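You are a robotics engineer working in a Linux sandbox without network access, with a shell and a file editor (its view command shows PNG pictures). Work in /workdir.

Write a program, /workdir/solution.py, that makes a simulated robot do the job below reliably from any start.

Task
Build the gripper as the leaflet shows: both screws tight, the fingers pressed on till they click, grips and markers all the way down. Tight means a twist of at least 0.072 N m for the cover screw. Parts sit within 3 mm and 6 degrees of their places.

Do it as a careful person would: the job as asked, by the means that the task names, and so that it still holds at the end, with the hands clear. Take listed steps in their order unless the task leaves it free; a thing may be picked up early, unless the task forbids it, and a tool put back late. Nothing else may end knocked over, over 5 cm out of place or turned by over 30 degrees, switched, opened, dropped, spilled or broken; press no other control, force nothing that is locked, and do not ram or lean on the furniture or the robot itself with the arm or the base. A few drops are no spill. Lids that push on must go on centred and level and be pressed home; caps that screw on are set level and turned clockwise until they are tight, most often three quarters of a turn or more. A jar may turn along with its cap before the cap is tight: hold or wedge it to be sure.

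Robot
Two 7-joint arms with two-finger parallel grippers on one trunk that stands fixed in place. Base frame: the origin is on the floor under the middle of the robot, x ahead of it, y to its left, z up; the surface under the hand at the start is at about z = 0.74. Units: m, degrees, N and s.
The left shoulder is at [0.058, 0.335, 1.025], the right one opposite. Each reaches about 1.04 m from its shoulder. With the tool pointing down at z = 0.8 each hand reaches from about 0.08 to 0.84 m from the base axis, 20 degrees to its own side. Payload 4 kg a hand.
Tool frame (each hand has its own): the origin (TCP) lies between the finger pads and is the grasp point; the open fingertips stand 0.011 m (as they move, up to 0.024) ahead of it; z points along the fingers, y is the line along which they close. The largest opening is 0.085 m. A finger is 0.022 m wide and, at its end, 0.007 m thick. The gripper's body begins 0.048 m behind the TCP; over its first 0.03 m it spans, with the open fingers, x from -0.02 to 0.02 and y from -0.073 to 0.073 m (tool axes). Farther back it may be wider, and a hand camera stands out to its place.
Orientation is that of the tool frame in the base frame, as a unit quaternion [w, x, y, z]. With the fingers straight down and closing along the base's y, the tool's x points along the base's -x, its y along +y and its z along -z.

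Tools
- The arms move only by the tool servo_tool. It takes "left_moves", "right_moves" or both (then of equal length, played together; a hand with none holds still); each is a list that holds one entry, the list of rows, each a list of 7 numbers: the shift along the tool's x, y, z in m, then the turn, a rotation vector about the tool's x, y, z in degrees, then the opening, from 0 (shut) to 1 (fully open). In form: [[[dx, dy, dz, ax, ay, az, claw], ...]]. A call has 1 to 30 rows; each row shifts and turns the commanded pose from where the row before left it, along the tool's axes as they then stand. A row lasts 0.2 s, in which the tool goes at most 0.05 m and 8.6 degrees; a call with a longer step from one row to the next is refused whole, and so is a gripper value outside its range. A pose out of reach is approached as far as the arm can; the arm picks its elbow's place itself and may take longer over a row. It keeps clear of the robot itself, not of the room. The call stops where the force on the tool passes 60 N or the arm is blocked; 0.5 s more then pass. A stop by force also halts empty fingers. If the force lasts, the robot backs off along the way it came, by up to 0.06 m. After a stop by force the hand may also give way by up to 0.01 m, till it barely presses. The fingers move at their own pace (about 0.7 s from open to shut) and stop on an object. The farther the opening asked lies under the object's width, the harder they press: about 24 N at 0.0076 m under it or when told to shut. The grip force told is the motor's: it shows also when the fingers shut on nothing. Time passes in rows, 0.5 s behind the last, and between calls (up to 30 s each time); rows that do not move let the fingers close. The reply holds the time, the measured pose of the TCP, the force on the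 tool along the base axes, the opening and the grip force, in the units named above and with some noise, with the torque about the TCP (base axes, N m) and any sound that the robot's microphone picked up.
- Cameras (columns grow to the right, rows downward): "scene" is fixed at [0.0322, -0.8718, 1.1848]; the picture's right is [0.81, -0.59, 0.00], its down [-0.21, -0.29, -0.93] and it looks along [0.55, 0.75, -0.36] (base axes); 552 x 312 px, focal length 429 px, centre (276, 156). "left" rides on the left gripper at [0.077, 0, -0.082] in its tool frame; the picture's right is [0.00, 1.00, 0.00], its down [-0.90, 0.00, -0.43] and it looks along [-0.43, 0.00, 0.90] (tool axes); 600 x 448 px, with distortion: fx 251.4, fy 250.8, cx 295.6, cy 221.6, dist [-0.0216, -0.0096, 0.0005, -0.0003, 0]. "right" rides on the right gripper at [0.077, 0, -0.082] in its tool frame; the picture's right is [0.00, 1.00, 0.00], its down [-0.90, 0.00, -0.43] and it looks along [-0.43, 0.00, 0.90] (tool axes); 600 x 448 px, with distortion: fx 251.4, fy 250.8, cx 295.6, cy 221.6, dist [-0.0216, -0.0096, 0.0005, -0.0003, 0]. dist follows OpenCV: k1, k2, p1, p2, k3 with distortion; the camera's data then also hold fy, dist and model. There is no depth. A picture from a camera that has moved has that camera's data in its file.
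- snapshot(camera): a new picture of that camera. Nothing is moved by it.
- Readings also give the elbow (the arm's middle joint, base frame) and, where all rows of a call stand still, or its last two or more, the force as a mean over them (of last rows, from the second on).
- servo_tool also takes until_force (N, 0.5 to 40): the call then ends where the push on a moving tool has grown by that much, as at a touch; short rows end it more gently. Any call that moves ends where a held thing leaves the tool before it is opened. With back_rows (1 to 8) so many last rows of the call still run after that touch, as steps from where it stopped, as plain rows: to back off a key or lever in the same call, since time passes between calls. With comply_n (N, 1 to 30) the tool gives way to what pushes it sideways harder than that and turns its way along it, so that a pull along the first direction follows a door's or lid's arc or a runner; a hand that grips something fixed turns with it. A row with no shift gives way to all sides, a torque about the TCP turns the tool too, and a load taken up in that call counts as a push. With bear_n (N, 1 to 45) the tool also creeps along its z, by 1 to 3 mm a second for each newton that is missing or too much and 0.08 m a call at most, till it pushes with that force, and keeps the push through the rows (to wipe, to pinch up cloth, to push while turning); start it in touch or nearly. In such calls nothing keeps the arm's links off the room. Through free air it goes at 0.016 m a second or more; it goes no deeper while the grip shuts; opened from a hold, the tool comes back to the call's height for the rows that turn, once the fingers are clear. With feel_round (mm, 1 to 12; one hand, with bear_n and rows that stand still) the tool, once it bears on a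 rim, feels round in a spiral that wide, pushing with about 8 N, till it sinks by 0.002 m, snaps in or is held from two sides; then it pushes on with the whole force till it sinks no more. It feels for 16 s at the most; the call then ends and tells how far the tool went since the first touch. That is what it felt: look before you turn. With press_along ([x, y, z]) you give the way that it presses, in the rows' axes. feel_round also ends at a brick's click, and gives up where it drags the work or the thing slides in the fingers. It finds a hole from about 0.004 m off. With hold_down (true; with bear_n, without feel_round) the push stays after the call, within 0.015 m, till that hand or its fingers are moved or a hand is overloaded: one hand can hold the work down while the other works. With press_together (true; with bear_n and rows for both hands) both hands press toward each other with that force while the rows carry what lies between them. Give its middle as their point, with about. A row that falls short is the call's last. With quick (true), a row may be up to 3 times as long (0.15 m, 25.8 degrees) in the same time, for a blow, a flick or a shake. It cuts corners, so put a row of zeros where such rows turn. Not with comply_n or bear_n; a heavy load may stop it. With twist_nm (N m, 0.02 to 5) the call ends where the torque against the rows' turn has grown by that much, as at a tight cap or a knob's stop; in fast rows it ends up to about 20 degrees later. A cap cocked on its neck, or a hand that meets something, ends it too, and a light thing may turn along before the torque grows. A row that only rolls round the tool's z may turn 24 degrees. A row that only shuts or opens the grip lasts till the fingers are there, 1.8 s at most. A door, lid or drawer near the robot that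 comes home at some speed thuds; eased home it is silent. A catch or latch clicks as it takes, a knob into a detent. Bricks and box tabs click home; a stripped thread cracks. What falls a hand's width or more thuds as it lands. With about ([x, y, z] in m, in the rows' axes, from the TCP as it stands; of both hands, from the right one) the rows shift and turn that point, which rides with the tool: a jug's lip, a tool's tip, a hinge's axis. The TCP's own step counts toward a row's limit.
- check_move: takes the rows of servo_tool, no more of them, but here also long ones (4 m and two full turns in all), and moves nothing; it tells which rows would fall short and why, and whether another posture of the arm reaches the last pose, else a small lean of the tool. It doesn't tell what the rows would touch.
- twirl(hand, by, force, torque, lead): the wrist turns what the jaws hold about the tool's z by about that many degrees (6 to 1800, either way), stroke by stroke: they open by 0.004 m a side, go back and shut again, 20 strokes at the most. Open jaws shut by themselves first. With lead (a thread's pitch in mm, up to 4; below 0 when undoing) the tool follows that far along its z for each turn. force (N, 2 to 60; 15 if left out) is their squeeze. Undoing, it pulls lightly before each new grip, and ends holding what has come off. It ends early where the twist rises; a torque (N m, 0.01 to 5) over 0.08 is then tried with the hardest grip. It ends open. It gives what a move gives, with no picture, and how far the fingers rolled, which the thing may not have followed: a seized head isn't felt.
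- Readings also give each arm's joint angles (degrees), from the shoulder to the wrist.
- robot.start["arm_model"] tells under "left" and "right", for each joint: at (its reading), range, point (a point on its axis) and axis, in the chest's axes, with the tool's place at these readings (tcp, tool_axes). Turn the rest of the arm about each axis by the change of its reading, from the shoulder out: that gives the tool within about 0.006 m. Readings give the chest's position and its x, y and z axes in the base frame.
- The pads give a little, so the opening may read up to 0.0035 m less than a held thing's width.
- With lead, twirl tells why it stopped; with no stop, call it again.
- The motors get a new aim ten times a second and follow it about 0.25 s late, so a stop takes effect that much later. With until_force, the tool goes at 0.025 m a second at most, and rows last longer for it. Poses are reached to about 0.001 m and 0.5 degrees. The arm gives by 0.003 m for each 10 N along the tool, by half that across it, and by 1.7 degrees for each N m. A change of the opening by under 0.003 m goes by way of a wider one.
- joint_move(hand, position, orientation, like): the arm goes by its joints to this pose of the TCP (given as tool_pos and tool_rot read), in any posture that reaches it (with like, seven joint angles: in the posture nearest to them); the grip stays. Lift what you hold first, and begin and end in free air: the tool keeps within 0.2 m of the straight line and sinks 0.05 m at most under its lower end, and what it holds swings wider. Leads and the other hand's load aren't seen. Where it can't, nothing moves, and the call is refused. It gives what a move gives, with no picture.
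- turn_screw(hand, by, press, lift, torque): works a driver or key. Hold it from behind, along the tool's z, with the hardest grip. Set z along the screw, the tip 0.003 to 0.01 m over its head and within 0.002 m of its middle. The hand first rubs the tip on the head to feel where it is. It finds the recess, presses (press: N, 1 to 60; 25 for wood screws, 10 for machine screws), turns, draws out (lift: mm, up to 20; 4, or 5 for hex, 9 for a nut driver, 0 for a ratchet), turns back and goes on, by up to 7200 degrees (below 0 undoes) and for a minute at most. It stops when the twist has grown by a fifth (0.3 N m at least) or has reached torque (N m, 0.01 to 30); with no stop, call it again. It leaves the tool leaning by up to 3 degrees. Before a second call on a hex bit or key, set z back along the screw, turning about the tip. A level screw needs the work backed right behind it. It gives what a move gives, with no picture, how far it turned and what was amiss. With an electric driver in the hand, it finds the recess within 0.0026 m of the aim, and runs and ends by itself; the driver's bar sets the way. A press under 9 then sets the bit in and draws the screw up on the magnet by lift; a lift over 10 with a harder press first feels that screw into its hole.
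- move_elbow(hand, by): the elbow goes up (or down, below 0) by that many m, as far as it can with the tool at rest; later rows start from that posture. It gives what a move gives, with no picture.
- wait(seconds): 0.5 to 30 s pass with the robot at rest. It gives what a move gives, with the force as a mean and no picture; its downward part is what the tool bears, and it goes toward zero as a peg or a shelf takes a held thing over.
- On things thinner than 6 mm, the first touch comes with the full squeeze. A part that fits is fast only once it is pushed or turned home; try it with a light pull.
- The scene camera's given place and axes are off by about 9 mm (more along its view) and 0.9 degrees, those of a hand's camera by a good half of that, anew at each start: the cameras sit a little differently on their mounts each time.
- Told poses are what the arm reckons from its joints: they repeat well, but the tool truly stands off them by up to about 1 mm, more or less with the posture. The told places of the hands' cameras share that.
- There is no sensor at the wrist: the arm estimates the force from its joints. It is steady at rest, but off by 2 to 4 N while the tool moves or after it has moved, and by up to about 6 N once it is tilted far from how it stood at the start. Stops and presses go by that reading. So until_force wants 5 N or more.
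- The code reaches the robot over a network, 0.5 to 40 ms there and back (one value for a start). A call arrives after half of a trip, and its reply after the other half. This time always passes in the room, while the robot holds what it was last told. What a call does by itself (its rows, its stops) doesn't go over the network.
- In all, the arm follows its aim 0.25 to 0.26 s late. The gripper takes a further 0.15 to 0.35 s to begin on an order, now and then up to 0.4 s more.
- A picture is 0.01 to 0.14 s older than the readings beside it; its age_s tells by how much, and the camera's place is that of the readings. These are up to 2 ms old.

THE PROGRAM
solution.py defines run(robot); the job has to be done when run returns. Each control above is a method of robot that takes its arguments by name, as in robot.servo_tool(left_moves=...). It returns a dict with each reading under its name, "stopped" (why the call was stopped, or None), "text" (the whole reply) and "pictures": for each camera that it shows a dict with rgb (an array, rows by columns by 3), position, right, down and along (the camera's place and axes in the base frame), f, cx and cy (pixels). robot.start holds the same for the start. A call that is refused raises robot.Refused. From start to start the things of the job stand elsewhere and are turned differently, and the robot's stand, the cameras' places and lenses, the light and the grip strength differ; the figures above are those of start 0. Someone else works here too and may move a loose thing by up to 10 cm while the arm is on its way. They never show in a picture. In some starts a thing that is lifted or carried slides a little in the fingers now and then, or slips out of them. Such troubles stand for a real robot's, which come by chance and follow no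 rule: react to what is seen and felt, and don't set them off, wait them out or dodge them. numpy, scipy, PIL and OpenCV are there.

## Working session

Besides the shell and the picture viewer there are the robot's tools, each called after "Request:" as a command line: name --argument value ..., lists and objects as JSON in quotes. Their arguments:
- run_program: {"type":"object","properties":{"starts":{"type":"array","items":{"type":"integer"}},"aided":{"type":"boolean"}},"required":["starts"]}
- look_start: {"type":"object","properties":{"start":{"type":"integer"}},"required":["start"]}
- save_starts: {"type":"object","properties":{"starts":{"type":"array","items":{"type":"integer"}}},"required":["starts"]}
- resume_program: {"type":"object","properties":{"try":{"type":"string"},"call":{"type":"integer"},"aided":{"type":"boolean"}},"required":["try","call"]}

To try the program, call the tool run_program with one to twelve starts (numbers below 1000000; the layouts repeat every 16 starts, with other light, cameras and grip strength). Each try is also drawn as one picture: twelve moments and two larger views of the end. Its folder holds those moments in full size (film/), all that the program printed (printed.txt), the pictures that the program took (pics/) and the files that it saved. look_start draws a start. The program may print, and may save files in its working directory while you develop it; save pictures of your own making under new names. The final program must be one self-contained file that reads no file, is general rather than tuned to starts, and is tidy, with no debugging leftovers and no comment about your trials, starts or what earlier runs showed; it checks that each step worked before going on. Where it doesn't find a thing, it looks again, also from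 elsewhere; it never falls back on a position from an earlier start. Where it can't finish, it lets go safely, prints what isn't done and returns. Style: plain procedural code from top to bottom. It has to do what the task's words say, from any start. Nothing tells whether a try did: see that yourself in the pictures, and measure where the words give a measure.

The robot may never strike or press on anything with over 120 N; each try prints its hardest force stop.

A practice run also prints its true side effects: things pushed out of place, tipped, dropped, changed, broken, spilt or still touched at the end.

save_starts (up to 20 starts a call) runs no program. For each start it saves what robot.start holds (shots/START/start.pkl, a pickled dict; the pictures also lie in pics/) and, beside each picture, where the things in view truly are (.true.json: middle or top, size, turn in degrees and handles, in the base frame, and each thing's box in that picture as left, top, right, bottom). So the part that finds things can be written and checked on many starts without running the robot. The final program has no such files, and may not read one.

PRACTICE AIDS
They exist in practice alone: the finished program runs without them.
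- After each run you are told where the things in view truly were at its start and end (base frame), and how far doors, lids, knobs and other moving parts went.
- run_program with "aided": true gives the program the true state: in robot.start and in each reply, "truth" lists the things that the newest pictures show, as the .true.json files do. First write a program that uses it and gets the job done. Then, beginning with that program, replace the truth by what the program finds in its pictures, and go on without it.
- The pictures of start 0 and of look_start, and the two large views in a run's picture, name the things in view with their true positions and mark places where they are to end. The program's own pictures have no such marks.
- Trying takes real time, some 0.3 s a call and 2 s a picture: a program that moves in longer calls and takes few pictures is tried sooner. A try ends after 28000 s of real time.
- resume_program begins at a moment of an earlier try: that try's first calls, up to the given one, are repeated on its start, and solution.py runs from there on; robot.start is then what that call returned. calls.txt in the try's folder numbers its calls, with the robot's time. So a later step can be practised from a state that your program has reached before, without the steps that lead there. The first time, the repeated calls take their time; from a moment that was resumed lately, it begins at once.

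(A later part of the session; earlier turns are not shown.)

View /workdir/runs/011_start4/film.png

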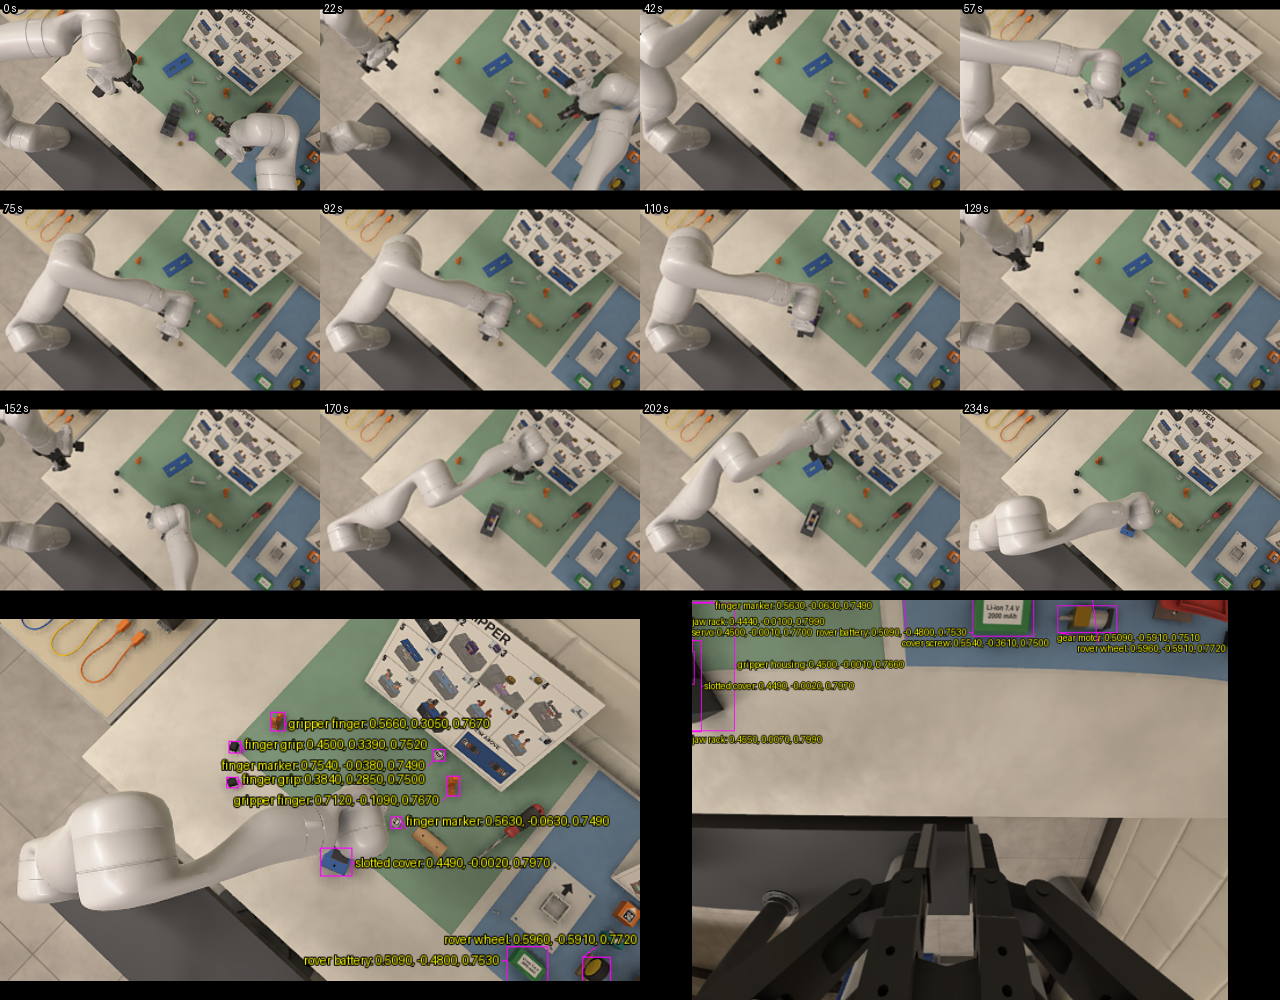

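```bash
cd /workdir && ls -la . src dev runs
```

```text
.:
total 88
drwxr-xr-x  9 agent agent  4096 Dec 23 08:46 .
drwxr-xr-x 22 root  root   4096 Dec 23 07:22 ..
-rw-r--r--  1 agent agent   324 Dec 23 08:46 build.py
drwxr-xr-x  3 agent agent  4096 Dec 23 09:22 dev
drwxr-xr-x  2 agent agent  4096 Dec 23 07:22 pics
drwxr-xr-x 26 agent agent  4096 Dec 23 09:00 runs
drwxr-xr-x 18 agent agent  4096 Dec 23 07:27 shots
-rw-r--r--  1 agent agent 43258 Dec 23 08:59 solution.py
drwxr-xr-x  3 agent agent  4096 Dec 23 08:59 src
drwxr-xr-x  3 agent agent  4096 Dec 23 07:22 start0
drwxr-xr-x  2 agent agent  4096 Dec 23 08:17 v

dev:
total 1006652
drwxr-xr-x 3 agent agent      4096 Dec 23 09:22 .
drwxr-xr-x 9 agent agent      4096 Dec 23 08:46 ..
drwxr-xr-x 2 agent agent      4096 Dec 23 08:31 __pycache__
-rw-r--r-- 1 agent agent      2039 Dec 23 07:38 base.py
-rw-r--r-- 1 agent agent      2780 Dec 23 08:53 cal1.py
-rw-r--r-- 1 agent agent      2592 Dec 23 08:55 cal2.py
-rw-r--r-- 1 agent agent       544 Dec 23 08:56 cal3.py
-rw-r--r-- 1 agent agent      1850 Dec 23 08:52 dbg.py
-rw-r--r-- 1 agent agent      1003 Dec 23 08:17 geo.py
-rw-r--r-- 1 agent agent      3106 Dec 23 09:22 h_base.py
-rw-r--r-- 1 agent agent      2930 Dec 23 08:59 h_proto.py
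-rw-r--r-- 1 agent agent       756 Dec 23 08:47 h_survey.py
-rw-r--r-- 1 agent agent       920 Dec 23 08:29 k1.py
-rw-r--r-- 1 agent agent       680 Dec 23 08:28 kin.py
-rw-r--r-- 1 agent agent      3938 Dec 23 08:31 lib0.py
-rw-r--r-- 1 agent agent 134506882 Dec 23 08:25 m1.pkl
-rw-r--r-- 1 agent agent       539 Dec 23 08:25 m1.py
-rw-r--r-- 1 agent agent 190515358 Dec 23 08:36 m2.pkl
-rw-r--r-- 1 agent agent      1024 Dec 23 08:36 m2.py
-rw-r--r-- 1 agent agent 352808186 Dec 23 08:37 m3.pkl
-rw-r--r-- 1 agent agent      1562 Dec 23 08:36 m3.py
-rw-r--r-- 1 agent agent 352800858 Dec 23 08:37 m4.pkl
-rw-r--r-- 1 agent agent      1372 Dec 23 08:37 m4.py
-rw-r--r-- 1 agent agent       800 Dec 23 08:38 m5.py
-rw-r--r-- 1 agent agent      5835 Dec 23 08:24 meas.py
-rw-r--r-- 1 agent agent      5445 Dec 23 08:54 ref.pkl
-rw-r--r-- 1 agent agent      3573 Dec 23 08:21 shapes0.py
-rw-r--r-- 1 agent agent     37259 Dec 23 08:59 sol.py
-rw-r--r-- 1 agent agent       245 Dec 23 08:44 truth.py
-rw-r--r-- 1 agent agent       976 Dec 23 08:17 v1.py
-rw-r--r-- 1 agent agent       478 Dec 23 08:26 v2.py
-rw-r--r-- 1 agent agent      5026 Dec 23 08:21 vis.py

runs:
total 104
drwxr-xr-x 26 agent agent 4096 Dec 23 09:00 .
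drwxr-xr-x  9 agent agent 4096 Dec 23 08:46 ..
drwxr-xr-x  4 agent agent 4096 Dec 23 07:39 002_start0
drwxr-xr-x  4 agent agent 4096 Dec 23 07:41 003_start0
drwxr-xr-x  4 agent agent 4096 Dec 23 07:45 004_start0
drwxr-xr-x  4 agent agent 4096 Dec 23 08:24 005_start0
drwxr-xr-x  4 agent agent 4096 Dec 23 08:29 006_start0
drwxr-xr-x  4 agent agent 4096 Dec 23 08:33 007_start0
drwxr-xr-x  4 agent agent 4096 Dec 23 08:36 008_start0
drwxr-xr-x  4 agent agent 4096 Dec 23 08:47 009_start0
drwxr-xr-x  4 agent agent 4096 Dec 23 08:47 009_start1
drwxr-xr-x  4 agent agent 4096 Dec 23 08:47 009_start2
drwxr-xr-x  4 agent agent 4096 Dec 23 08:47 009_start3
drwxr-xr-x  4 agent agent 4096 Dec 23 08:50 010_start10
drwxr-xr-x  4 agent agent 4096 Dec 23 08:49 010_start11
drwxr-xr-x  4 agent agent 4096 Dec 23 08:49 010_start12
drwxr-xr-x  4 agent agent 4096 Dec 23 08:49 010_start13
drwxr-xr-x  4 agent agent 4096 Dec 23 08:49 010_start14
drwxr-xr-x  4 agent agent 4096 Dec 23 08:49 010_start15
drwxr-xr-x  4 agent agent 4096 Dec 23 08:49 010_start4
drwxr-xr-x  4 agent agent 4096 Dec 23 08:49 010_start5
drwxr-xr-x  4 agent agent 4096 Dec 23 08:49 010_start6
drwxr-xr-x  4 agent agent 4096 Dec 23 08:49 010_start7
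drwxr-xr-x  4 agent agent 4096 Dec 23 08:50 010_start8
drwxr-xr-x  4 agent agent 4096 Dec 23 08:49 010_start9
drwxr-xr-x  5 agent agent 4096 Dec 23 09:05 011_start4

src:
total 60
drwxr-xr-x 3 agent agent  4096 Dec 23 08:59 .
drwxr-xr-x 9 agent agent  4096 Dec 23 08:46 ..
drwxr-xr-x 2 agent agent  4096 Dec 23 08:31 __pycache__
-rw-r--r-- 1 agent agent  2085 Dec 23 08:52 a_geom.py
-rw-r--r-- 1 agent agent  7827 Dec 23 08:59 b_motion.py
-rw-r--r-- 1 agent agent 10003 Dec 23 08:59 c_shapes.py
-rw-r--r-- 1 agent agent  9090 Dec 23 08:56 d_vision.py
-rw-r--r-- 1 agent agent  8251 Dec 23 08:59 f_handle.py
```

```bash
cd /workdir && cat src/a_geom.py src/b_motion.py
```

```text
"""Builds the data gripper of the leaflet, guided by the two hand cameras."""
import cv2
import numpy as np
from scipy.spatial.transform import Rotation

MM = 0.001
HANDS = ("left", "right")
FULL_WIDTH = 0.0853
TOOTH = 4.712 * MM
UP = np.array([0.0, 0.0, 1.0])
world = {}


class Trouble(Exception):
    """A step did not work; the caller may try it again."""


# ---------------------------------------------------------------- poses

def pose(rot=None, at=(0, 0, 0)):
    T = np.eye(4)
    T[:3, :3] = np.eye(3) if rot is None else rot
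    T[:3, 3] = at
    return T


def shift(x=0.0, y=0.0, z=0.0):
    return pose(None, (x, y, z))


def turn(axis, degrees):
    return twist(np.r_[0, 0, 0, np.eye(3)["xyz".index(axis)] * np.radians(degrees)])


def twist(d):
    return pose(cv2.Rodrigues(np.asarray(d[3:], float))[0], d[:3])


def untwist(T):
    return np.r_[T[:3, 3], Rotation.from_matrix(T[:3, :3]).as_rotvec()]


def inv(T):
    return pose(T[:3, :3].T, -T[:3, :3].T @ T[:3, 3])


def moved(T, points):
    return np.asarray(points) @ T[:3, :3].T + T[:3, 3]


def squared(axes):
    """The rotation matrix nearest to three rounded axes."""
    return Rotation.from_matrix(np.array(axes).T).as_matrix()


def told_camera(picture):
    return pose(squared([picture["right"], picture["down"], picture["along"]]), picture["position"])


def angle(A, B):
    """Degrees between the orientations of two poses."""
    return np.degrees(np.arccos(np.clip((np.sum(A[:3, :3] * B[:3, :3]) - 1) / 2, -1, 1)))


def lean(A, B=np.eye(4)):
    """Degrees between the z axes of two poses."""
    return np.degrees(np.arccos(np.clip(A[:3, 2] @ B[:3, 2], -1, 1)))


def heading(T):
    return np.degrees(np.arctan2(T[1, 0], T[0, 0]))


def norm(v):
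    return np.linalg.norm(v, axis=-1)


def unit(v):
    return v / (norm(v)[..., None] + 1e-12)


DOWN = turn("y", 180)


def tool_down(at, yaw=0.0, tilt=0.0):
    """Fingers down at a point. At yaw 0 the camera is on the robot's side; tilt points the fingers away from it."""
    return shift(*at) @ turn("z", yaw) @ turn("y", -tilt) @ DOWN


# ---------------------------------------------------------------- the arms

def setup(robot):
    start = robot.start
    chest = pose(np.array(start["chest axes"]).T, start["chest position"])
    world.update(robot=robot, reading=start, arm={}, aim={}, claw={}, told_mount={}, mount={}, held={},
                 shapes=make_shapes(), things=[], built=[], table=0.739)
    for hand in HANDS:
        told = start["arm_model"][hand]
        tcp = chest @ pose(squared(told["tool_axes"]), told["tcp"])
        world["arm"][hand] = dict(at=np.array(told["at"]), range=np.array(told["range"]), tcp=tcp,
                                  point=moved(chest, told["point"]), axis=unit(told["axis"] @ chest[:3, :3].T))
        world["told_mount"][hand] = world["mount"][hand] = inv(tcp) @ told_camera(start["pictures"][hand])
        world["aim"][hand], world["claw"][hand], world["held"][hand] = tool(hand), 1.0, None


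def act(control, **args):
    world["reading"] = getattr(world["robot"], control)(**args)
    return world["reading"]


def tool(hand):
    w, x, y, z = world["reading"][hand + "_tool_rot"]
    return pose(Rotation.from_quat([x, y, z, w]).as_matrix(), world["reading"][hand + "_tool_pos"])


def joints(hand):
    return np.array(world["reading"][hand + "_joint angles"], float)


def width(hand):
    return world["reading"][hand + "_gripper_width"]


def shoulder(hand):
    return world["arm"][hand]["point"][1]


def other(hand):
    return HANDS[1 - HANDS.index(hand)]


def forward(hand, q):
    """The tool's pose at these joint angles, and the joints' axes and points."""
    arm, T, axes, points = world["arm"][hand], np.eye(4), [], []
    for point, axis, change in zip(arm["point"], arm["axis"], np.radians(q - arm["at"])):
        axes.append(T[:3, :3] @ axis)
        points.append(T[:3, :3] @ point + T[:3, 3])
        rot = cv2.Rodrigues(axis * change)[0]
        T = T @ pose(rot, point - rot @ point)
    return T @ arm["tcp"], np.array(axes), np.array(points)


def follow(hand, q, path):
    """Predicts the joint angles at the end of a path, and rates how awkward it is (inf: out of reach)."""
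    low, high = world["arm"][hand]["range"].T
    awkward = 0.0
    for goal in path + path[-1:]:
        T, axes, points = forward(hand, q)
        jacobian = np.r_[np.cross(axes, T[:3, 3] - points).T, axes.T]
        error = np.r_[goal[:3, 3] - T[:3, 3], cv2.Rodrigues(goal[:3, :3] @ T[:3, :3].T)[0].ravel()]
        for _ in range(2):
            step = np.degrees(jacobian.T @ np.linalg.solve(jacobian @ jacobian.T + 1e-4 * np.eye(6), error))
            free = (q + step > low) & (q + step < high)
            if free.all():
                break
            jacobian = jacobian * free
        q = np.clip(q + step, low, high)
        if norm(error[:3]) > 0.08 or q[3] < 14 or abs(q[2]) > 100:
            return q, np.inf
        margin = min((q - low).min(), (high - q).min())
        awkward = max(awkward, max(0, 12 - margin) / 6 + max(0, 35 - q[3]) / 8 + max(0, abs(q[2]) - 55) / 20)
    return q, awkward if norm(error[:3]) < 0.003 and norm(error[3:]) < 0.02 else np.inf


def between(A, B, step=0.04, degrees=8.0):
    d = untwist(inv(A) @ B)
    n = int(max(1, np.ceil(norm(d[:3]) / step), np.ceil(np.degrees(norm(d[3:])) / degrees)))
    return [A @ twist(d * k / n) for k in range(1, n + 1)]


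def swing(A, B, extra):
    """A straight way from A to B that turns about the vertical, by extra degrees more than it has to."""
    rot = B[:3, :3] @ A[:3, :3].T
    spin = np.degrees(np.arctan2(rot[1, 0] - rot[0, 1], rot[0, 0] + rot[1, 1]))
    rest = untwist(inv(A) @ turn("z", -spin) @ B) * [0, 0, 0, 1, 1, 1]
    spin += extra
    n = int(max(1, np.ceil(norm(B[:3, 3] - A[:3, 3]) / 0.045), np.ceil((abs(spin) + np.degrees(norm(rest))) / 8.4)))
    return [pose((turn("z", spin * k / n) @ A @ twist(rest * k / n))[:3, :3], A[:3, 3] + (B[:3, 3] - A[:3, 3]) * k / n)
            for k in range(1, n + 1)]


def play(hand, path, opening=None, still=0, **options):
    """Sends a hand along a list of poses. Returns why it stopped short, or None."""
    if opening is not None:
        world["claw"][hand] = float(np.clip(opening / FULL_WIDTH, 0, 1))
    poses = [world["aim"][hand]] + path
    rows = [untwist(inv(A) @ B) * [1, 1, 1, *[180 / np.pi] * 3] for A, B in zip(poses, path)] + [np.zeros(6)] * still
    rows = [[*map(float, row), world["claw"][hand]] for row in rows]
    for k in range(0, len(rows), 30):
        reply = act("servo_tool", **{hand + "_moves": [rows[k:k + 30]]}, **options)
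        why = reply["stopped"] or ("out of reach" if "out of reach" in reply["text"] else None)
        if why or "bear_n" in options:
            world["aim"][hand] = tool(hand)
            return why
    world["aim"][hand] = poses[-1]
    return None


def trust_reading(hand, share, turning=True):
    """Moves the remembered aim by a share of the way to where the tool is read to be."""
    off = untwist(inv(world["aim"][hand]) @ tool(hand))
    if norm(off[:3]) > 2 * MM or np.degrees(norm(off[3:])) > 1:
        share, turning = 1.0, True
    world["aim"][hand] = world["aim"][hand] @ twist(off * share * np.repeat([1, turning], 3))


def move(hand, goal, opening=None, step=0.04, **options):
    return play(hand, between(world["aim"][hand], goal, step), opening, **options)


def settle(hand, goal, within=0.25 * MM):
    """Goes to a pose nearby and corrects what the joints' friction leaves of the way."""
    why = move(hand, goal, step=0.015, still=1)
    for _ in range(5):
        if why or norm(tool(hand)[:3, 3] - goal[:3, 3]) < within:
            break
        trust_reading(hand, 0.6, turning=False)
        why = move(hand, goal, still=1)
    return why


def raised(T, z):
    return shift(z=max(0.0, z - T[2, 3])) @ T


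def route(hand, start, q, goal, z):
    """The handiest way up to a height, across, and down to a goal: its cost, poses and last joint angles."""
    A, B = raised(start, z), raised(goal, z)
    rise = between(start, A) if A[2, 3] > start[2, 3] + MM else []
    sink = between(B, goal) if B[2, 3] > goal[2, 3] + MM else []
    best = np.inf, None, q
    for extra in (0, 360, -360):
        path = rise + swing(A, B, extra) + sink
        if len(path) / 40 < best[0] and len(path) < len(rise + sink) + 52:
            end, awkward = follow(hand, q, path)
            best = min(best, (awkward + len(path) / 40, path, end), key=lambda option: option[0])
    return best


def travel(hand, goal, z, opening=None):
    if abs(joints(hand)[2]) > 50 and abs(joints(hand)[6]) < 130:
        act("move_elbow", hand=hand, by=0.08)
        world["aim"][hand] = tool(hand)
    path = route(hand, world["aim"][hand], joints(hand), goal, z)[1]
    if path is None:
        raise Trouble("the arm cannot get there")
    why = play(hand, path, opening, still=1)
    if why:
        raise Trouble("the arm was stopped on its way: " + why)
    trust_reading(hand, 0.5)


def bearing(hand, at):
    """The direction from a shoulder to a point, in degrees."""
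    return np.degrees(np.arctan2(at[1] - shoulder(hand)[1], at[0] - shoulder(hand)[0]))


def handiest(hand, goals, z):
    """Of several (cost, pose) options, the pose that is cheapest together with the way to it."""
    best = np.inf, None
    for cost, goal in sorted(goals, key=lambda option: option[0]):
        if cost < best[0]:
            cost += route(hand, world["aim"][hand], joints(hand), goal, z)[0]
            best = min(best, (cost, goal), key=lambda option: option[0])
    if best[1] is None:
        raise Trouble("the arm cannot get there")
    return best[1]


def park(hand):
    at = shoulder(hand) * [0, 1.25, 0] + [0.34, 0, 1.03]
    if norm(tool(hand)[:3, 3] - at) > 0.02:
        travel(hand, handiest(hand, [(0, tool_down(at, yaw)) for yaw in range(0, 360, 45)], 1.0), 1.0)
```

```bash
cd /workdir && cat src/c_shapes.py src/d_vision.py
```

```text
# ---------------------------------------------------------------- shapes: convex solids, given in mm

def rect(x0, x1, y0, y1):
    return np.array([[x0, y0], [x1, y0], [x1, y1], [x0, y1]], float)


def disc(radius, x=0.0, corners=24):
    a = np.arange(corners) * 2 * np.pi / corners
    return np.c_[x + radius * np.cos(a), radius * np.sin(a)]


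def ring(outline, z):
    return np.c_[outline, np.full(len(outline), z)] * MM


def prism(outline, z0, z1, top=None):
    return np.r_[ring(outline, z0), ring(outline if top is None else top, z1)]


def box(x0, x1, y0, y1, z0, z1):
    return prism(rect(x0, x1, y0, y1), z0, z1)


def capped(x0, x1, y0, y1, z0, z1, c):
    """A box whose top edges are chamfered."""
    return [box(x0, x1, y0, y1, z0, z1 - c), prism(rect(x0, x1, y0, y1), z1 - c, z1, rect(x0 + c, x1 - c, y0 + c, y1 - c))]


def around(solids, times=2):
    """The solids, repeated evenly round the z axis."""
    return [moved(turn("z", 360 * k / times), solid) for k in range(times) for solid in solids]


def normal(polygon):
    spokes = polygon - polygon.mean(-2, keepdims=True)
    return unit(np.cross(spokes, np.roll(spokes, -1, -2)).sum(-2) * 1e9)


def planes_of(solid):
    """Outward normals and offsets of a solid's sides, bottom and top."""
    n = len(solid) // 2
    i, j = np.arange(n), (np.arange(n) + 1) % n
    sides, ends = solid[np.c_[i, j, n + j, n + i]], solid.reshape(2, n, 3)
    normals, middles = np.r_[normal(sides), normal(ends)], np.r_[sides.mean(1), ends.mean(1)]
    normals *= np.sign(np.sum(normals * (middles - solid.mean(0)), 1))[:, None]
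    return np.c_[normals, np.sum(normals * middles, 1)]


def hull_of(solids):
    planes = [planes_of(solid) for solid in solids]
    return np.concatenate(planes), np.cumsum([0] + [len(p) for p in planes[:-1]])


def distance(hull, points):
    """About how far the points are outside a hull; below 0 inside."""
    planes, starts = hull
    return np.maximum.reduceat(points @ planes[:, :3].T - planes[:, 3], starts, 1).min(1)


def hidden(hull, points, eye):
    planes, starts = hull
    rate = (eye - points) @ planes[:, :3].T
    t = (planes[:, 3] - points @ planes[:, :3].T) / np.where(np.abs(rate) < 1e-12, 1e-12, rate)
    enter = np.maximum.reduceat(np.where(rate < 0, t, 0), starts, 1).clip(min=0)
    leave = np.minimum.reduceat(np.where(rate >= 0, t, 1), starts, 1).clip(max=1)
    return (enter < leave).any(1)


def shape_of(solids, drawings=(), step=1.0):
    """Points along the edges of joined solids and of outlines drawn on them, with what it takes to see them."""
    hull, edges = hull_of(solids), []
    for solid in solids:
        n, faces = len(solid) // 2, planes_of(solid)[:, :3]
        for i in range(n):
            j = (i + 1) % n
            edges += [(solid[i], solid[j], faces[i], faces[n]), (solid[n + i], solid[n + j], faces[i], faces[n + 1]),
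                      (solid[i], solid[n + i], faces[i], faces[(i - 1) % n])]
    creases = len(edges)
    for outline in drawings:
        edges += [(a, b, normal(outline), normal(outline)) for a, b in zip(outline, np.roll(outline, -1, 0))]
    a, b, face, mate = map(np.array, zip(*edges))
    counts = np.maximum(1, np.round(norm(b - a) / (step * MM))).astype(int)
    k = np.repeat(np.arange(len(edges)), counts)
    points = a[k] + (b - a)[k] * np.concatenate([(np.arange(c) + 0.5) / c for c in counts])[:, None]
    along, face, mate, drawn = unit(b - a)[k], face[k], mate[k], k >= creases
    turns = (np.arange(48) + 0.5) * 2 * np.pi / 48
    spokes = face[:, None] * np.cos(turns)[:, None] + np.cross(along, face)[:, None] * np.sin(turns)[:, None]
    inside = np.stack([distance(hull, points + 0.1 * MM * spokes[:, s]) < 1e-9 for s in range(48)], 1)
    share, rounded = inside.mean(1), (np.sum(face * mate, 1) > 0.9) & ~drawn
    keep = np.flatnonzero(drawn | (rounded & (share < 0.55)) | ((np.abs(share - 0.5) > 0.05) & (share < 0.95)))
    keep = np.sort(keep[np.unique(np.round(np.c_[points / MM, np.abs(along)][keep] * 20), axis=0, return_index=True)[1]])
    skin = points + 0.03 * MM * unit((spokes * ~inside[:, :, None]).sum(1))
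    return dict(solids=solids, hull=hull, corners=np.concatenate(solids), points=points[keep], along=along[keep],
                skin=skin[keep], face=face[keep], mate=mate[keep], rounded=rounded[keep])


def only(shape, keep):
    return dict(shape, **{key: shape[key][keep] for key in ("points", "along", "skin", "face", "mate", "rounded")})


def merged(pieces):
    """One shape made of several (shape, pose) pieces."""
    solids = [moved(T, solid) for shape, T in pieces for solid in shape["solids"]]
    whole = dict(solids=solids, hull=hull_of(solids), corners=np.concatenate(solids))
    whole["rounded"] = np.concatenate([shape["rounded"] for shape, _ in pieces])
    for key in ("points", "skin", "along", "face", "mate"):
        whole[key] = np.concatenate([shape[key] @ T[:3, :3].T + T[:3, 3] * (key in ("points", "skin")) for shape, T in pieces])
    return whole


def make_shapes():
    """Every part stands on z = 0. A rack's origin is under its post, a finger's in its socket."""
    holes = lambda radius, z: around([ring(disc(radius, 60), z)])
    cog = prism(np.array([[8, -1.6], [11.8, -0.45], [11.8, 0.45], [8, 1.6]]), 0.5, 8.6)
    tooth = np.array([[-1.84, -12.5], [1.84, -12.5], [0.63, -9.2], [-0.63, -9.2]])
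    return dict(
        housing=shape_of([box(-71, 71, -29, 29, 0.5, 7.8)] + around([
            box(20.6, 71, -29, 29, 7.8, 42.1), box(45.2, 71, -29, 29, 42.1, 52.5), box(21.5, 45.2, 19.3, 29, 42.1, 52.5),
            box(21.5, 45.2, -29, -19.3, 42.1, 52.5), box(-12.3, 12.3, 11.6, 13, 7.8, 14)]), holes(2.6, 52.5), 1.5),
        cover=shape_of([box(-16.1, 16.1, -6.5, 6.5, 0.5, 7.8)] + around([
            box(-71, 71, 6.5, 29, 0.5, 7.8), box(48.1, 71, -6.5, 6.5, 0.5, 7.8)]), holes(2.7, 7.8), 1.5),
        servo=shape_of([box(-20, 20, -11, 11, 0.5, 32.1), prism(disc(4.9), 32.1, 33.8), prism(disc(3), 33.8, 43),
                        prism(disc(3), 43, 44, disc(2))]),
        pinion=shape_of([prism(disc(8.6, corners=28), 0.5, 9.9)] + around([moved(turn("z", 90), cog)], 14),
                        [ring(disc(3), 9.9)]),
        rack=shape_of([box(-7.7, 63.7, -18.9, -12.5, 0.5, 9.8), box(-7.7, 8, -12.5, 7.2, 0.5, 9.8),
                       *capped(-6, 6, -6, 6, 9.8, 19.4, 1), *capped(-4.55, 4.55, -4.55, 4.55, 19.4, 33.5, 1.2),
                       *[prism(tooth + [10.14 + k * TOOTH / MM, 0], 0.5, 9.8) for k in range(12)]]),
        screw=shape_of([prism(disc(1.9), 0.5, 15.5), prism(disc(4), 15.5, 19.3), prism(disc(4), 19.3, 20, disc(3.3))]),
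        finger=shape_of([box(-8.55, 8.55, -8.5, 8.5, 0, 13.7), prism(rect(-8.55, 8.55, -8.5, 8.5), 13.7, 36, rect(-4, 8.55, -8.5, 8.5)),
                         *capped(-1.8, 6.26, -6, 6, 36, 54, 1.2), box(-30, -8.55, -7, 7, 9.2, 13.6),
                         box(-24.6, -17.6, -3.5, 3.5, 13.6, 22)]),
        grip=shape_of(capped(-8, 8, -10, 10, 0, 23.9, 2)),
        marker=shape_of([box(-9, 9, -9, 9, 0, 18.1)], [ring(rect(-7.16, 7.16, -7.16, 7.16), 18.1),
                        ring(rect(-5.17, -2.97, -5.17, 5.17), 18.1), ring(rect(-1.09, 5.17, -5.17, 5.17), 18.1)]))


# ---------------------------------------------------------------- the robot's own hand, in the tool frame

def fingertip(opening):
    """How far the fingertips stand ahead of the TCP."""
    return np.sqrt(0.0575 ** 2 - (opening / 2 - 0.0057) ** 2) - 0.033


def link(half_width, y0, z0, y1, z1, radius):
    """A flat bar between two pivots of the fingers' linkage."""
    ahead = unit(np.array([y1 - y0, z1 - z0])) * radius
    aside = ahead[::-1] * [1, -1]
    outline = np.array([[y0, z0] - ahead - aside, [y1, z1] + ahead - aside, [y1, z1] + ahead + aside, [y0, z0] - ahead + aside])
    return prism(outline, -half_width, half_width)[:, [2, 0, 1]]


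def hand_solids(opening, grown=0.0):
    """Both pads first, then the rest of the fingers, the body and the camera."""
    y, tip, g = opening / 2 / MM, fingertip(opening) / MM, grown
    crank = np.arcsin((y - 5.7) / 57.5) - np.arcsin(37 / 57.5)
    elbow = 30.6 + 31.5 * np.cos(crank) + 3.8 * np.sin(crank), -83.5 - 31.5 * np.sin(crank) - 3.8 * np.cos(crank)
    pad = box(-11 - g, 11 + g, y - g, y + 7.5 + g, tip - 37.5, tip + g)
    back = prism(rect(-8 - g, 8 + g, y + 1, y + 15 + g), tip - 46, tip - 9 + g, rect(-7.5 - g, 7.5 + g, y + 1, y + 12 + g))
    linkage = [link(13.5 + g, y + 7.5, tip - 44.5, y + 25.5, tip - 51, 6.5 + g), link(13.5 + g, y + 25.5, tip - 51, *elbow, 6 + g),
               link(19.5 + g, 13.2, -77.5, y + 7.5, tip - 44.5, 6 + g)]
    return around([pad]) + around([back] + linkage) + [box(-30 - g, 30 + g, -40, 40, -140, -57 + g), box(-62, 40, -45, 45, -220, -100)]


def hand_points(opening):
    """Points on the hand's and its camera's outside, for keeping clear of things."""
    points = []
    for solid in hand_solids(opening) + [box(30, 102, -24, 24, -135, -70)]:
        low, high = solid[:4], solid[4:]
        for a, b in ((low, high), (low, np.roll(low, 1, 0)), (high, np.roll(high, 1, 0)), (high, np.roll(high, 2, 0))):
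            steps = np.linspace(0, 1, int(norm(b - a).max() / (0.005 if len(points) < 16 else 0.011)) + 2)
            points.append((a + (b - a) * steps[:, None, None]).reshape(-1, 3))
    return np.concatenate(points)


def pads_shape(opening):
    """The two pads as the hand's own camera sees them: dark faces, cut corners and a light strip on the side."""
    y, tip = opening / 2 / MM, fingertip(opening) / MM
    outline = np.array([[10.9, -37.4], [10.9, -3.4], [7.5, 0], [-7.5, 0], [-10.9, -3.4], [-10.9, -37.4]]) + [0, tip]
    pad = prism(outline, y + 0.15, y + 6.83)[:, [0, 2, 1]]
    strip = ring(rect(y + 1.57, y + 6.83, tip - 37.4, tip - 3.4), 10.9)[:, [2, 0, 1]]
    shape = shape_of([pad, pad * [1, -1, 1]], [strip, strip * [1, -1, 1]], step=0.7)
    return only(shape, (shape["points"][:, 0] < 10.8 * MM) | (np.abs(shape["points"][:, 1]) > (y + 0.2) * MM))

# ---------------------------------------------------------------- seeing

def look(hand):
    picture = dict(world["robot"].snapshot(camera=hand)["pictures"][hand])
    picture.update(hand=hand, opening=width(hand), tool=told_camera(picture) @ inv(world["told_mount"][hand]))
    return picture


def camera(picture):
    return picture["tool"] @ world["mount"][picture["hand"]]


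def pixels(picture, seen):
    """Where points, given in the camera's axes, fall in the picture."""
    x, y = (seen[..., k] / seen[..., 2].clip(min=0.01) for k in (0, 1))
    k1, k2, p1, p2, k3 = picture.get("dist", [0] * 5)
    r2 = np.minimum(x * x + y * y, 3)
    scale = 1 + k1 * r2 + k2 * r2 ** 2 + k3 * r2 ** 3
    u, v = x * scale + 2 * p1 * x * y + p2 * (r2 + 2 * x * x), y * scale + p1 * (r2 + 2 * y * y) + 2 * p2 * x * y
    return np.stack([picture["f"] * u + picture["cx"], picture.get("fy", picture["f"]) * v + picture["cy"]], -1) - 0.5


def project(picture, points):
    return pixels(picture, moved(inv(camera(picture)), points))


def on_level(picture, uv, z):
    """The points at height z that these pixels show."""
    lens = np.array([[picture["f"], 0, picture["cx"]], [0, picture.get("fy", picture["f"]), picture["cy"]], [0, 0, 1]])
    xy = cv2.undistortPoints(np.reshape(uv, (-1, 1, 2)) + 0.5, lens, np.array(picture.get("dist", [0.0] * 5)))[:, 0]
    C = camera(picture)
    rays = np.c_[xy, np.ones(len(xy))] @ C[:3, :3].T
    return C[:3, 3] + rays * ((z - C[2, 3]) / rays[:, 2].clip(max=-0.05))[:, None]


def in_frame(picture, uv, border=4):
    return ((uv > border) & (uv < np.array(picture["rgb"].shape[1::-1]) - 1 - border)).all(-1)


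def smooth(picture):
    if "smooth" not in picture:
        picture["smooth"] = cv2.GaussianBlur(picture["rgb"].astype(np.float32), (0, 0), 0.6)
    return picture["smooth"]


def sample(image, uv):
    uv = uv.astype(np.float32)
    return cv2.remap(image, uv[..., 0], uv[..., 1], cv2.INTER_CUBIC, borderMode=cv2.BORDER_REPLICATE)


def own_hand(picture):
    """The hand as something that hides the view: its hull and pose."""
    if "hull" not in picture:
        picture["hull"] = hull_of(hand_solids(picture["opening"], grown=0.8)[:-1])
    return picture["hull"], picture["tool"]


def edges_in_view(picture, shape, T, screens=()):
    """Indices of the shape's edge points that the picture shows. Screens are (hull, pose) pairs that may hide them."""
    C = camera(picture)
    eye = moved(inv(T), C[:3, 3])
    sight = eye - shape["points"]
    outline = (np.sum(sight * shape["face"], 1) > 0) != (np.sum(sight * shape["mate"], 1) > 0)
    k = np.flatnonzero((outline | ~shape["rounded"]) & in_frame(picture, project(picture, moved(T, shape["points"]))))
    for hull, S in [(shape["hull"], T), *screens]:
        if len(k):
            k = k[~hidden(hull, moved(inv(S) @ T, shape["skin"][k]), moved(inv(S), C[:3, 3]))]
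    return k


def edge_offsets(picture, uv, across, reach):
    """For each point, how far across its edge the picture's nearest clear edge lies, and how strong that is."""
    s = np.arange(-reach - 1.5, reach + 1.51, 0.25)
    line = uv[:, None] + across[:, None] * s[:, None]
    profile = sum(sample(smooth(picture), line + across[:, None, ::-1] * [k, -k]) for k in (-1, 0, 1)) / 3
    slope, s = norm(profile[:, 4:] - profile[:, :-4]) / (profile[:, 2:-2].mean(2) / 255 + 0.25), s[2:-2]
    peak = (slope[:, 2:-2] >= slope[:, 1:-3]) & (slope[:, 2:-2] >= slope[:, 3:-1])
    merit = peak * np.sqrt(slope[:, 2:-2]) * np.exp(-0.5 * (s[2:-2] / (0.7 * reach)) ** 2)
    k, row = merit.argmax(1) + 2, np.arange(len(uv))
    a, b, c = slope[row, k - 2], slope[row, k], slope[row, k + 2]
    return s[k] + np.clip(0.25 * (a - c) / np.minimum(a - 2 * b + c, -1e-6), -0.25, 0.25), b * (merit.max(1) > 0)


def evidence(picture, shape, T, k, reach):
    """What the picture says about a small motion of the shape in its own axes: normal equations and edge support."""
    if len(k) < 4:
        return np.zeros((6, 6)), np.zeros(6), np.zeros(0)
    M, points = inv(camera(picture)) @ T, shape["points"][k]
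    uv = pixels(picture, moved(M, points))
    rates = np.stack([pixels(picture, moved(M, points + 1e-5 * axis)) - uv for axis in np.eye(3)], 1) / 1e-5
    along = np.sum(rates * shape["along"][k][:, :, None], 1)
    across = unit(along)[:, ::-1] * [1, -1]
    offset, strength = edge_offsets(picture, uv, across, reach)
    gain = np.sum(rates * across[:, None], 2)
    jacobian = np.c_[gain, np.cross(points, gain)]
    clear = np.clip((strength - 5) / 15, 0, 1)
    weight = clear * np.clip(norm(along) * MM / 2, 0, 1) / (1 + (offset / (0.3 * reach)) ** 2) / 0.6 ** 2
    return jacobian.T @ (jacobian * weight[:, None]), jacobian.T @ (weight * offset), clear * (np.abs(offset) < 0.8)


def adjoint(T):
    """Takes a small motion from a pose's own axes into those that the pose is given in."""
    rot, A = T[:3, :3], np.zeros((6, 6))
    A[:3, :3] = A[3:, 3:] = rot
    A[:3, 3:] = np.cross(T[:3, 3], rot.T).T
    return A


def belief(mm, degrees, axes=np.eye(4)):
    """The information matrix of a pose that is known to within so many mm and degrees along given axes."""
    A = adjoint(inv(axes))
    return A.T @ np.diag(1 / np.r_[np.broadcast_to(mm, 3) * MM, np.radians(np.broadcast_to(degrees, 3))] ** 2) @ A


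def loosened(H, b, slack):
    """Normal equations after allowing for an error that all their measurements share."""
    gain = np.eye(6) - H @ np.linalg.inv(H + slack)
    return gain @ H, gain @ b


def fit(shape, T, views, expected, sureness, reaches=(3, 2, 1.5, 1.2)):
    """Fits a shape's pose to (picture, screens) views and an expected pose. Returns it and the share of edges found."""
    for n, reach in enumerate(reaches):
        if n % 2 == 0:
            shown = [edges_in_view(picture, shape, T, screens) for picture, screens in views]
        H, b, support = sureness.copy(), sureness @ untwist(inv(T) @ expected), []
        for (picture, _), k in zip(views, shown):
            more_H, more_b, found = evidence(picture, shape, T, k, reach)
            more_H, more_b = loosened(more_H, more_b, belief(0.12, 0.2))
            H, b, support = H + more_H, b + more_b, [*support, *found]
        T = T @ twist(np.linalg.solve(H, b))
    return T, np.sum(support) / (len(support) + 5)


def edge_maps(picture):
    """For eight directions, how clearly an edge runs across that direction at or beside each pixel."""
    if "edges" not in picture:
        image = smooth(picture)
        du, dv = (cv2.Sobel(image, cv2.CV_32F, k, 1 - k) / 8 / (image.mean(2, keepdims=True) / 255 + 0.25) for k in (1, 0))
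        slopes = np.array([norm(du * np.cos(a) + dv * np.sin(a)) for a in np.arange(8, dtype=np.float32) * np.pi / 8])
        clear = np.clip(slopes - 1.3 * np.roll(slopes, 4, 0) - 2, 0, None)
        picture["edges"] = np.array([cv2.GaussianBlur(cv2.dilate(c / (c + 12), np.ones((3, 3))), (0, 0), 0.8) for c in clear])
    return picture["edges"]


def slide(picture, shape, T, screens, span):
    """Slides a shape's edges over the picture, by up to span pixels. Returns the best match and its shift in pixels."""
    k = edges_in_view(picture, shape, T, screens)
    if len(k) < 8:
        return 0.0, np.zeros(2)
    k = k[::1 + len(k) // 150]
    uv = project(picture, moved(T, shape["points"][k]))
    along = project(picture, moved(T, shape["points"][k] + 1e-4 * shape["along"][k])) - uv
    direction = np.round(np.arctan2(along[:, 0], -along[:, 1]) * 8 / np.pi).astype(int) % 8
    maps, steps = edge_maps(picture), np.arange(-span, span + 1)
    u, v = (np.clip(np.round(uv[:, [n]]).astype(int) + steps, 0, maps.shape[2 - n] - 1) for n in (0, 1))
    match = maps[direction[:, None, None], v[:, :, None], u[:, None, :]].sum(0) / (len(k) + 5)
    return match.max(), steps[list(np.unravel_index(match.argmax(), match.shape))][::-1]


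def calibrate(hand, pictures):
    """Finds where a hand's camera really sits, from its open pads in the mean of several pictures."""
    told = world["mount"][hand] = world["told_mount"][hand]
    mean = {key: pictures[0][key] for key in ("f", "fy", "cx", "cy", "dist", "hand") if key in pictures[0]}
    mean.update(rgb=np.mean([picture["rgb"] for picture in pictures], 0), tool=np.eye(4))
    opening = pictures[0]["opening"]
    pads, linkage, sight = pads_shape(opening), hull_of(hand_solids(opening, 0.5)[2:-1]), moved(inv(told), [0, 0, 0])
    results = []
    for depth in np.arange(-12, 13, 3) * MM:
        T = shift(*told[:3, :3] @ unit(sight) * depth)
        step = slide(mean, pads, T, [(linkage, T)], 28)[1]
        T = shift(*told[:3, :2] @ step * (sight[2] + depth) / mean["f"]) @ T
        for reaches in ((4, 3, 2), (2, 1.5, 1.2, 1.2)):
            T, support = fit(pads, T, [(mean, [(linkage, T)])], np.eye(4), belief(6, 0.35, told), reaches)
        results.append((support, T))
    support, T = max(results, key=lambda result: result[0])
    if support < 0.55:
        raise Trouble("the " + hand + " camera does not show the fingers clearly")
    world["mount"][hand] = inv(T) @ told
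    return support
```

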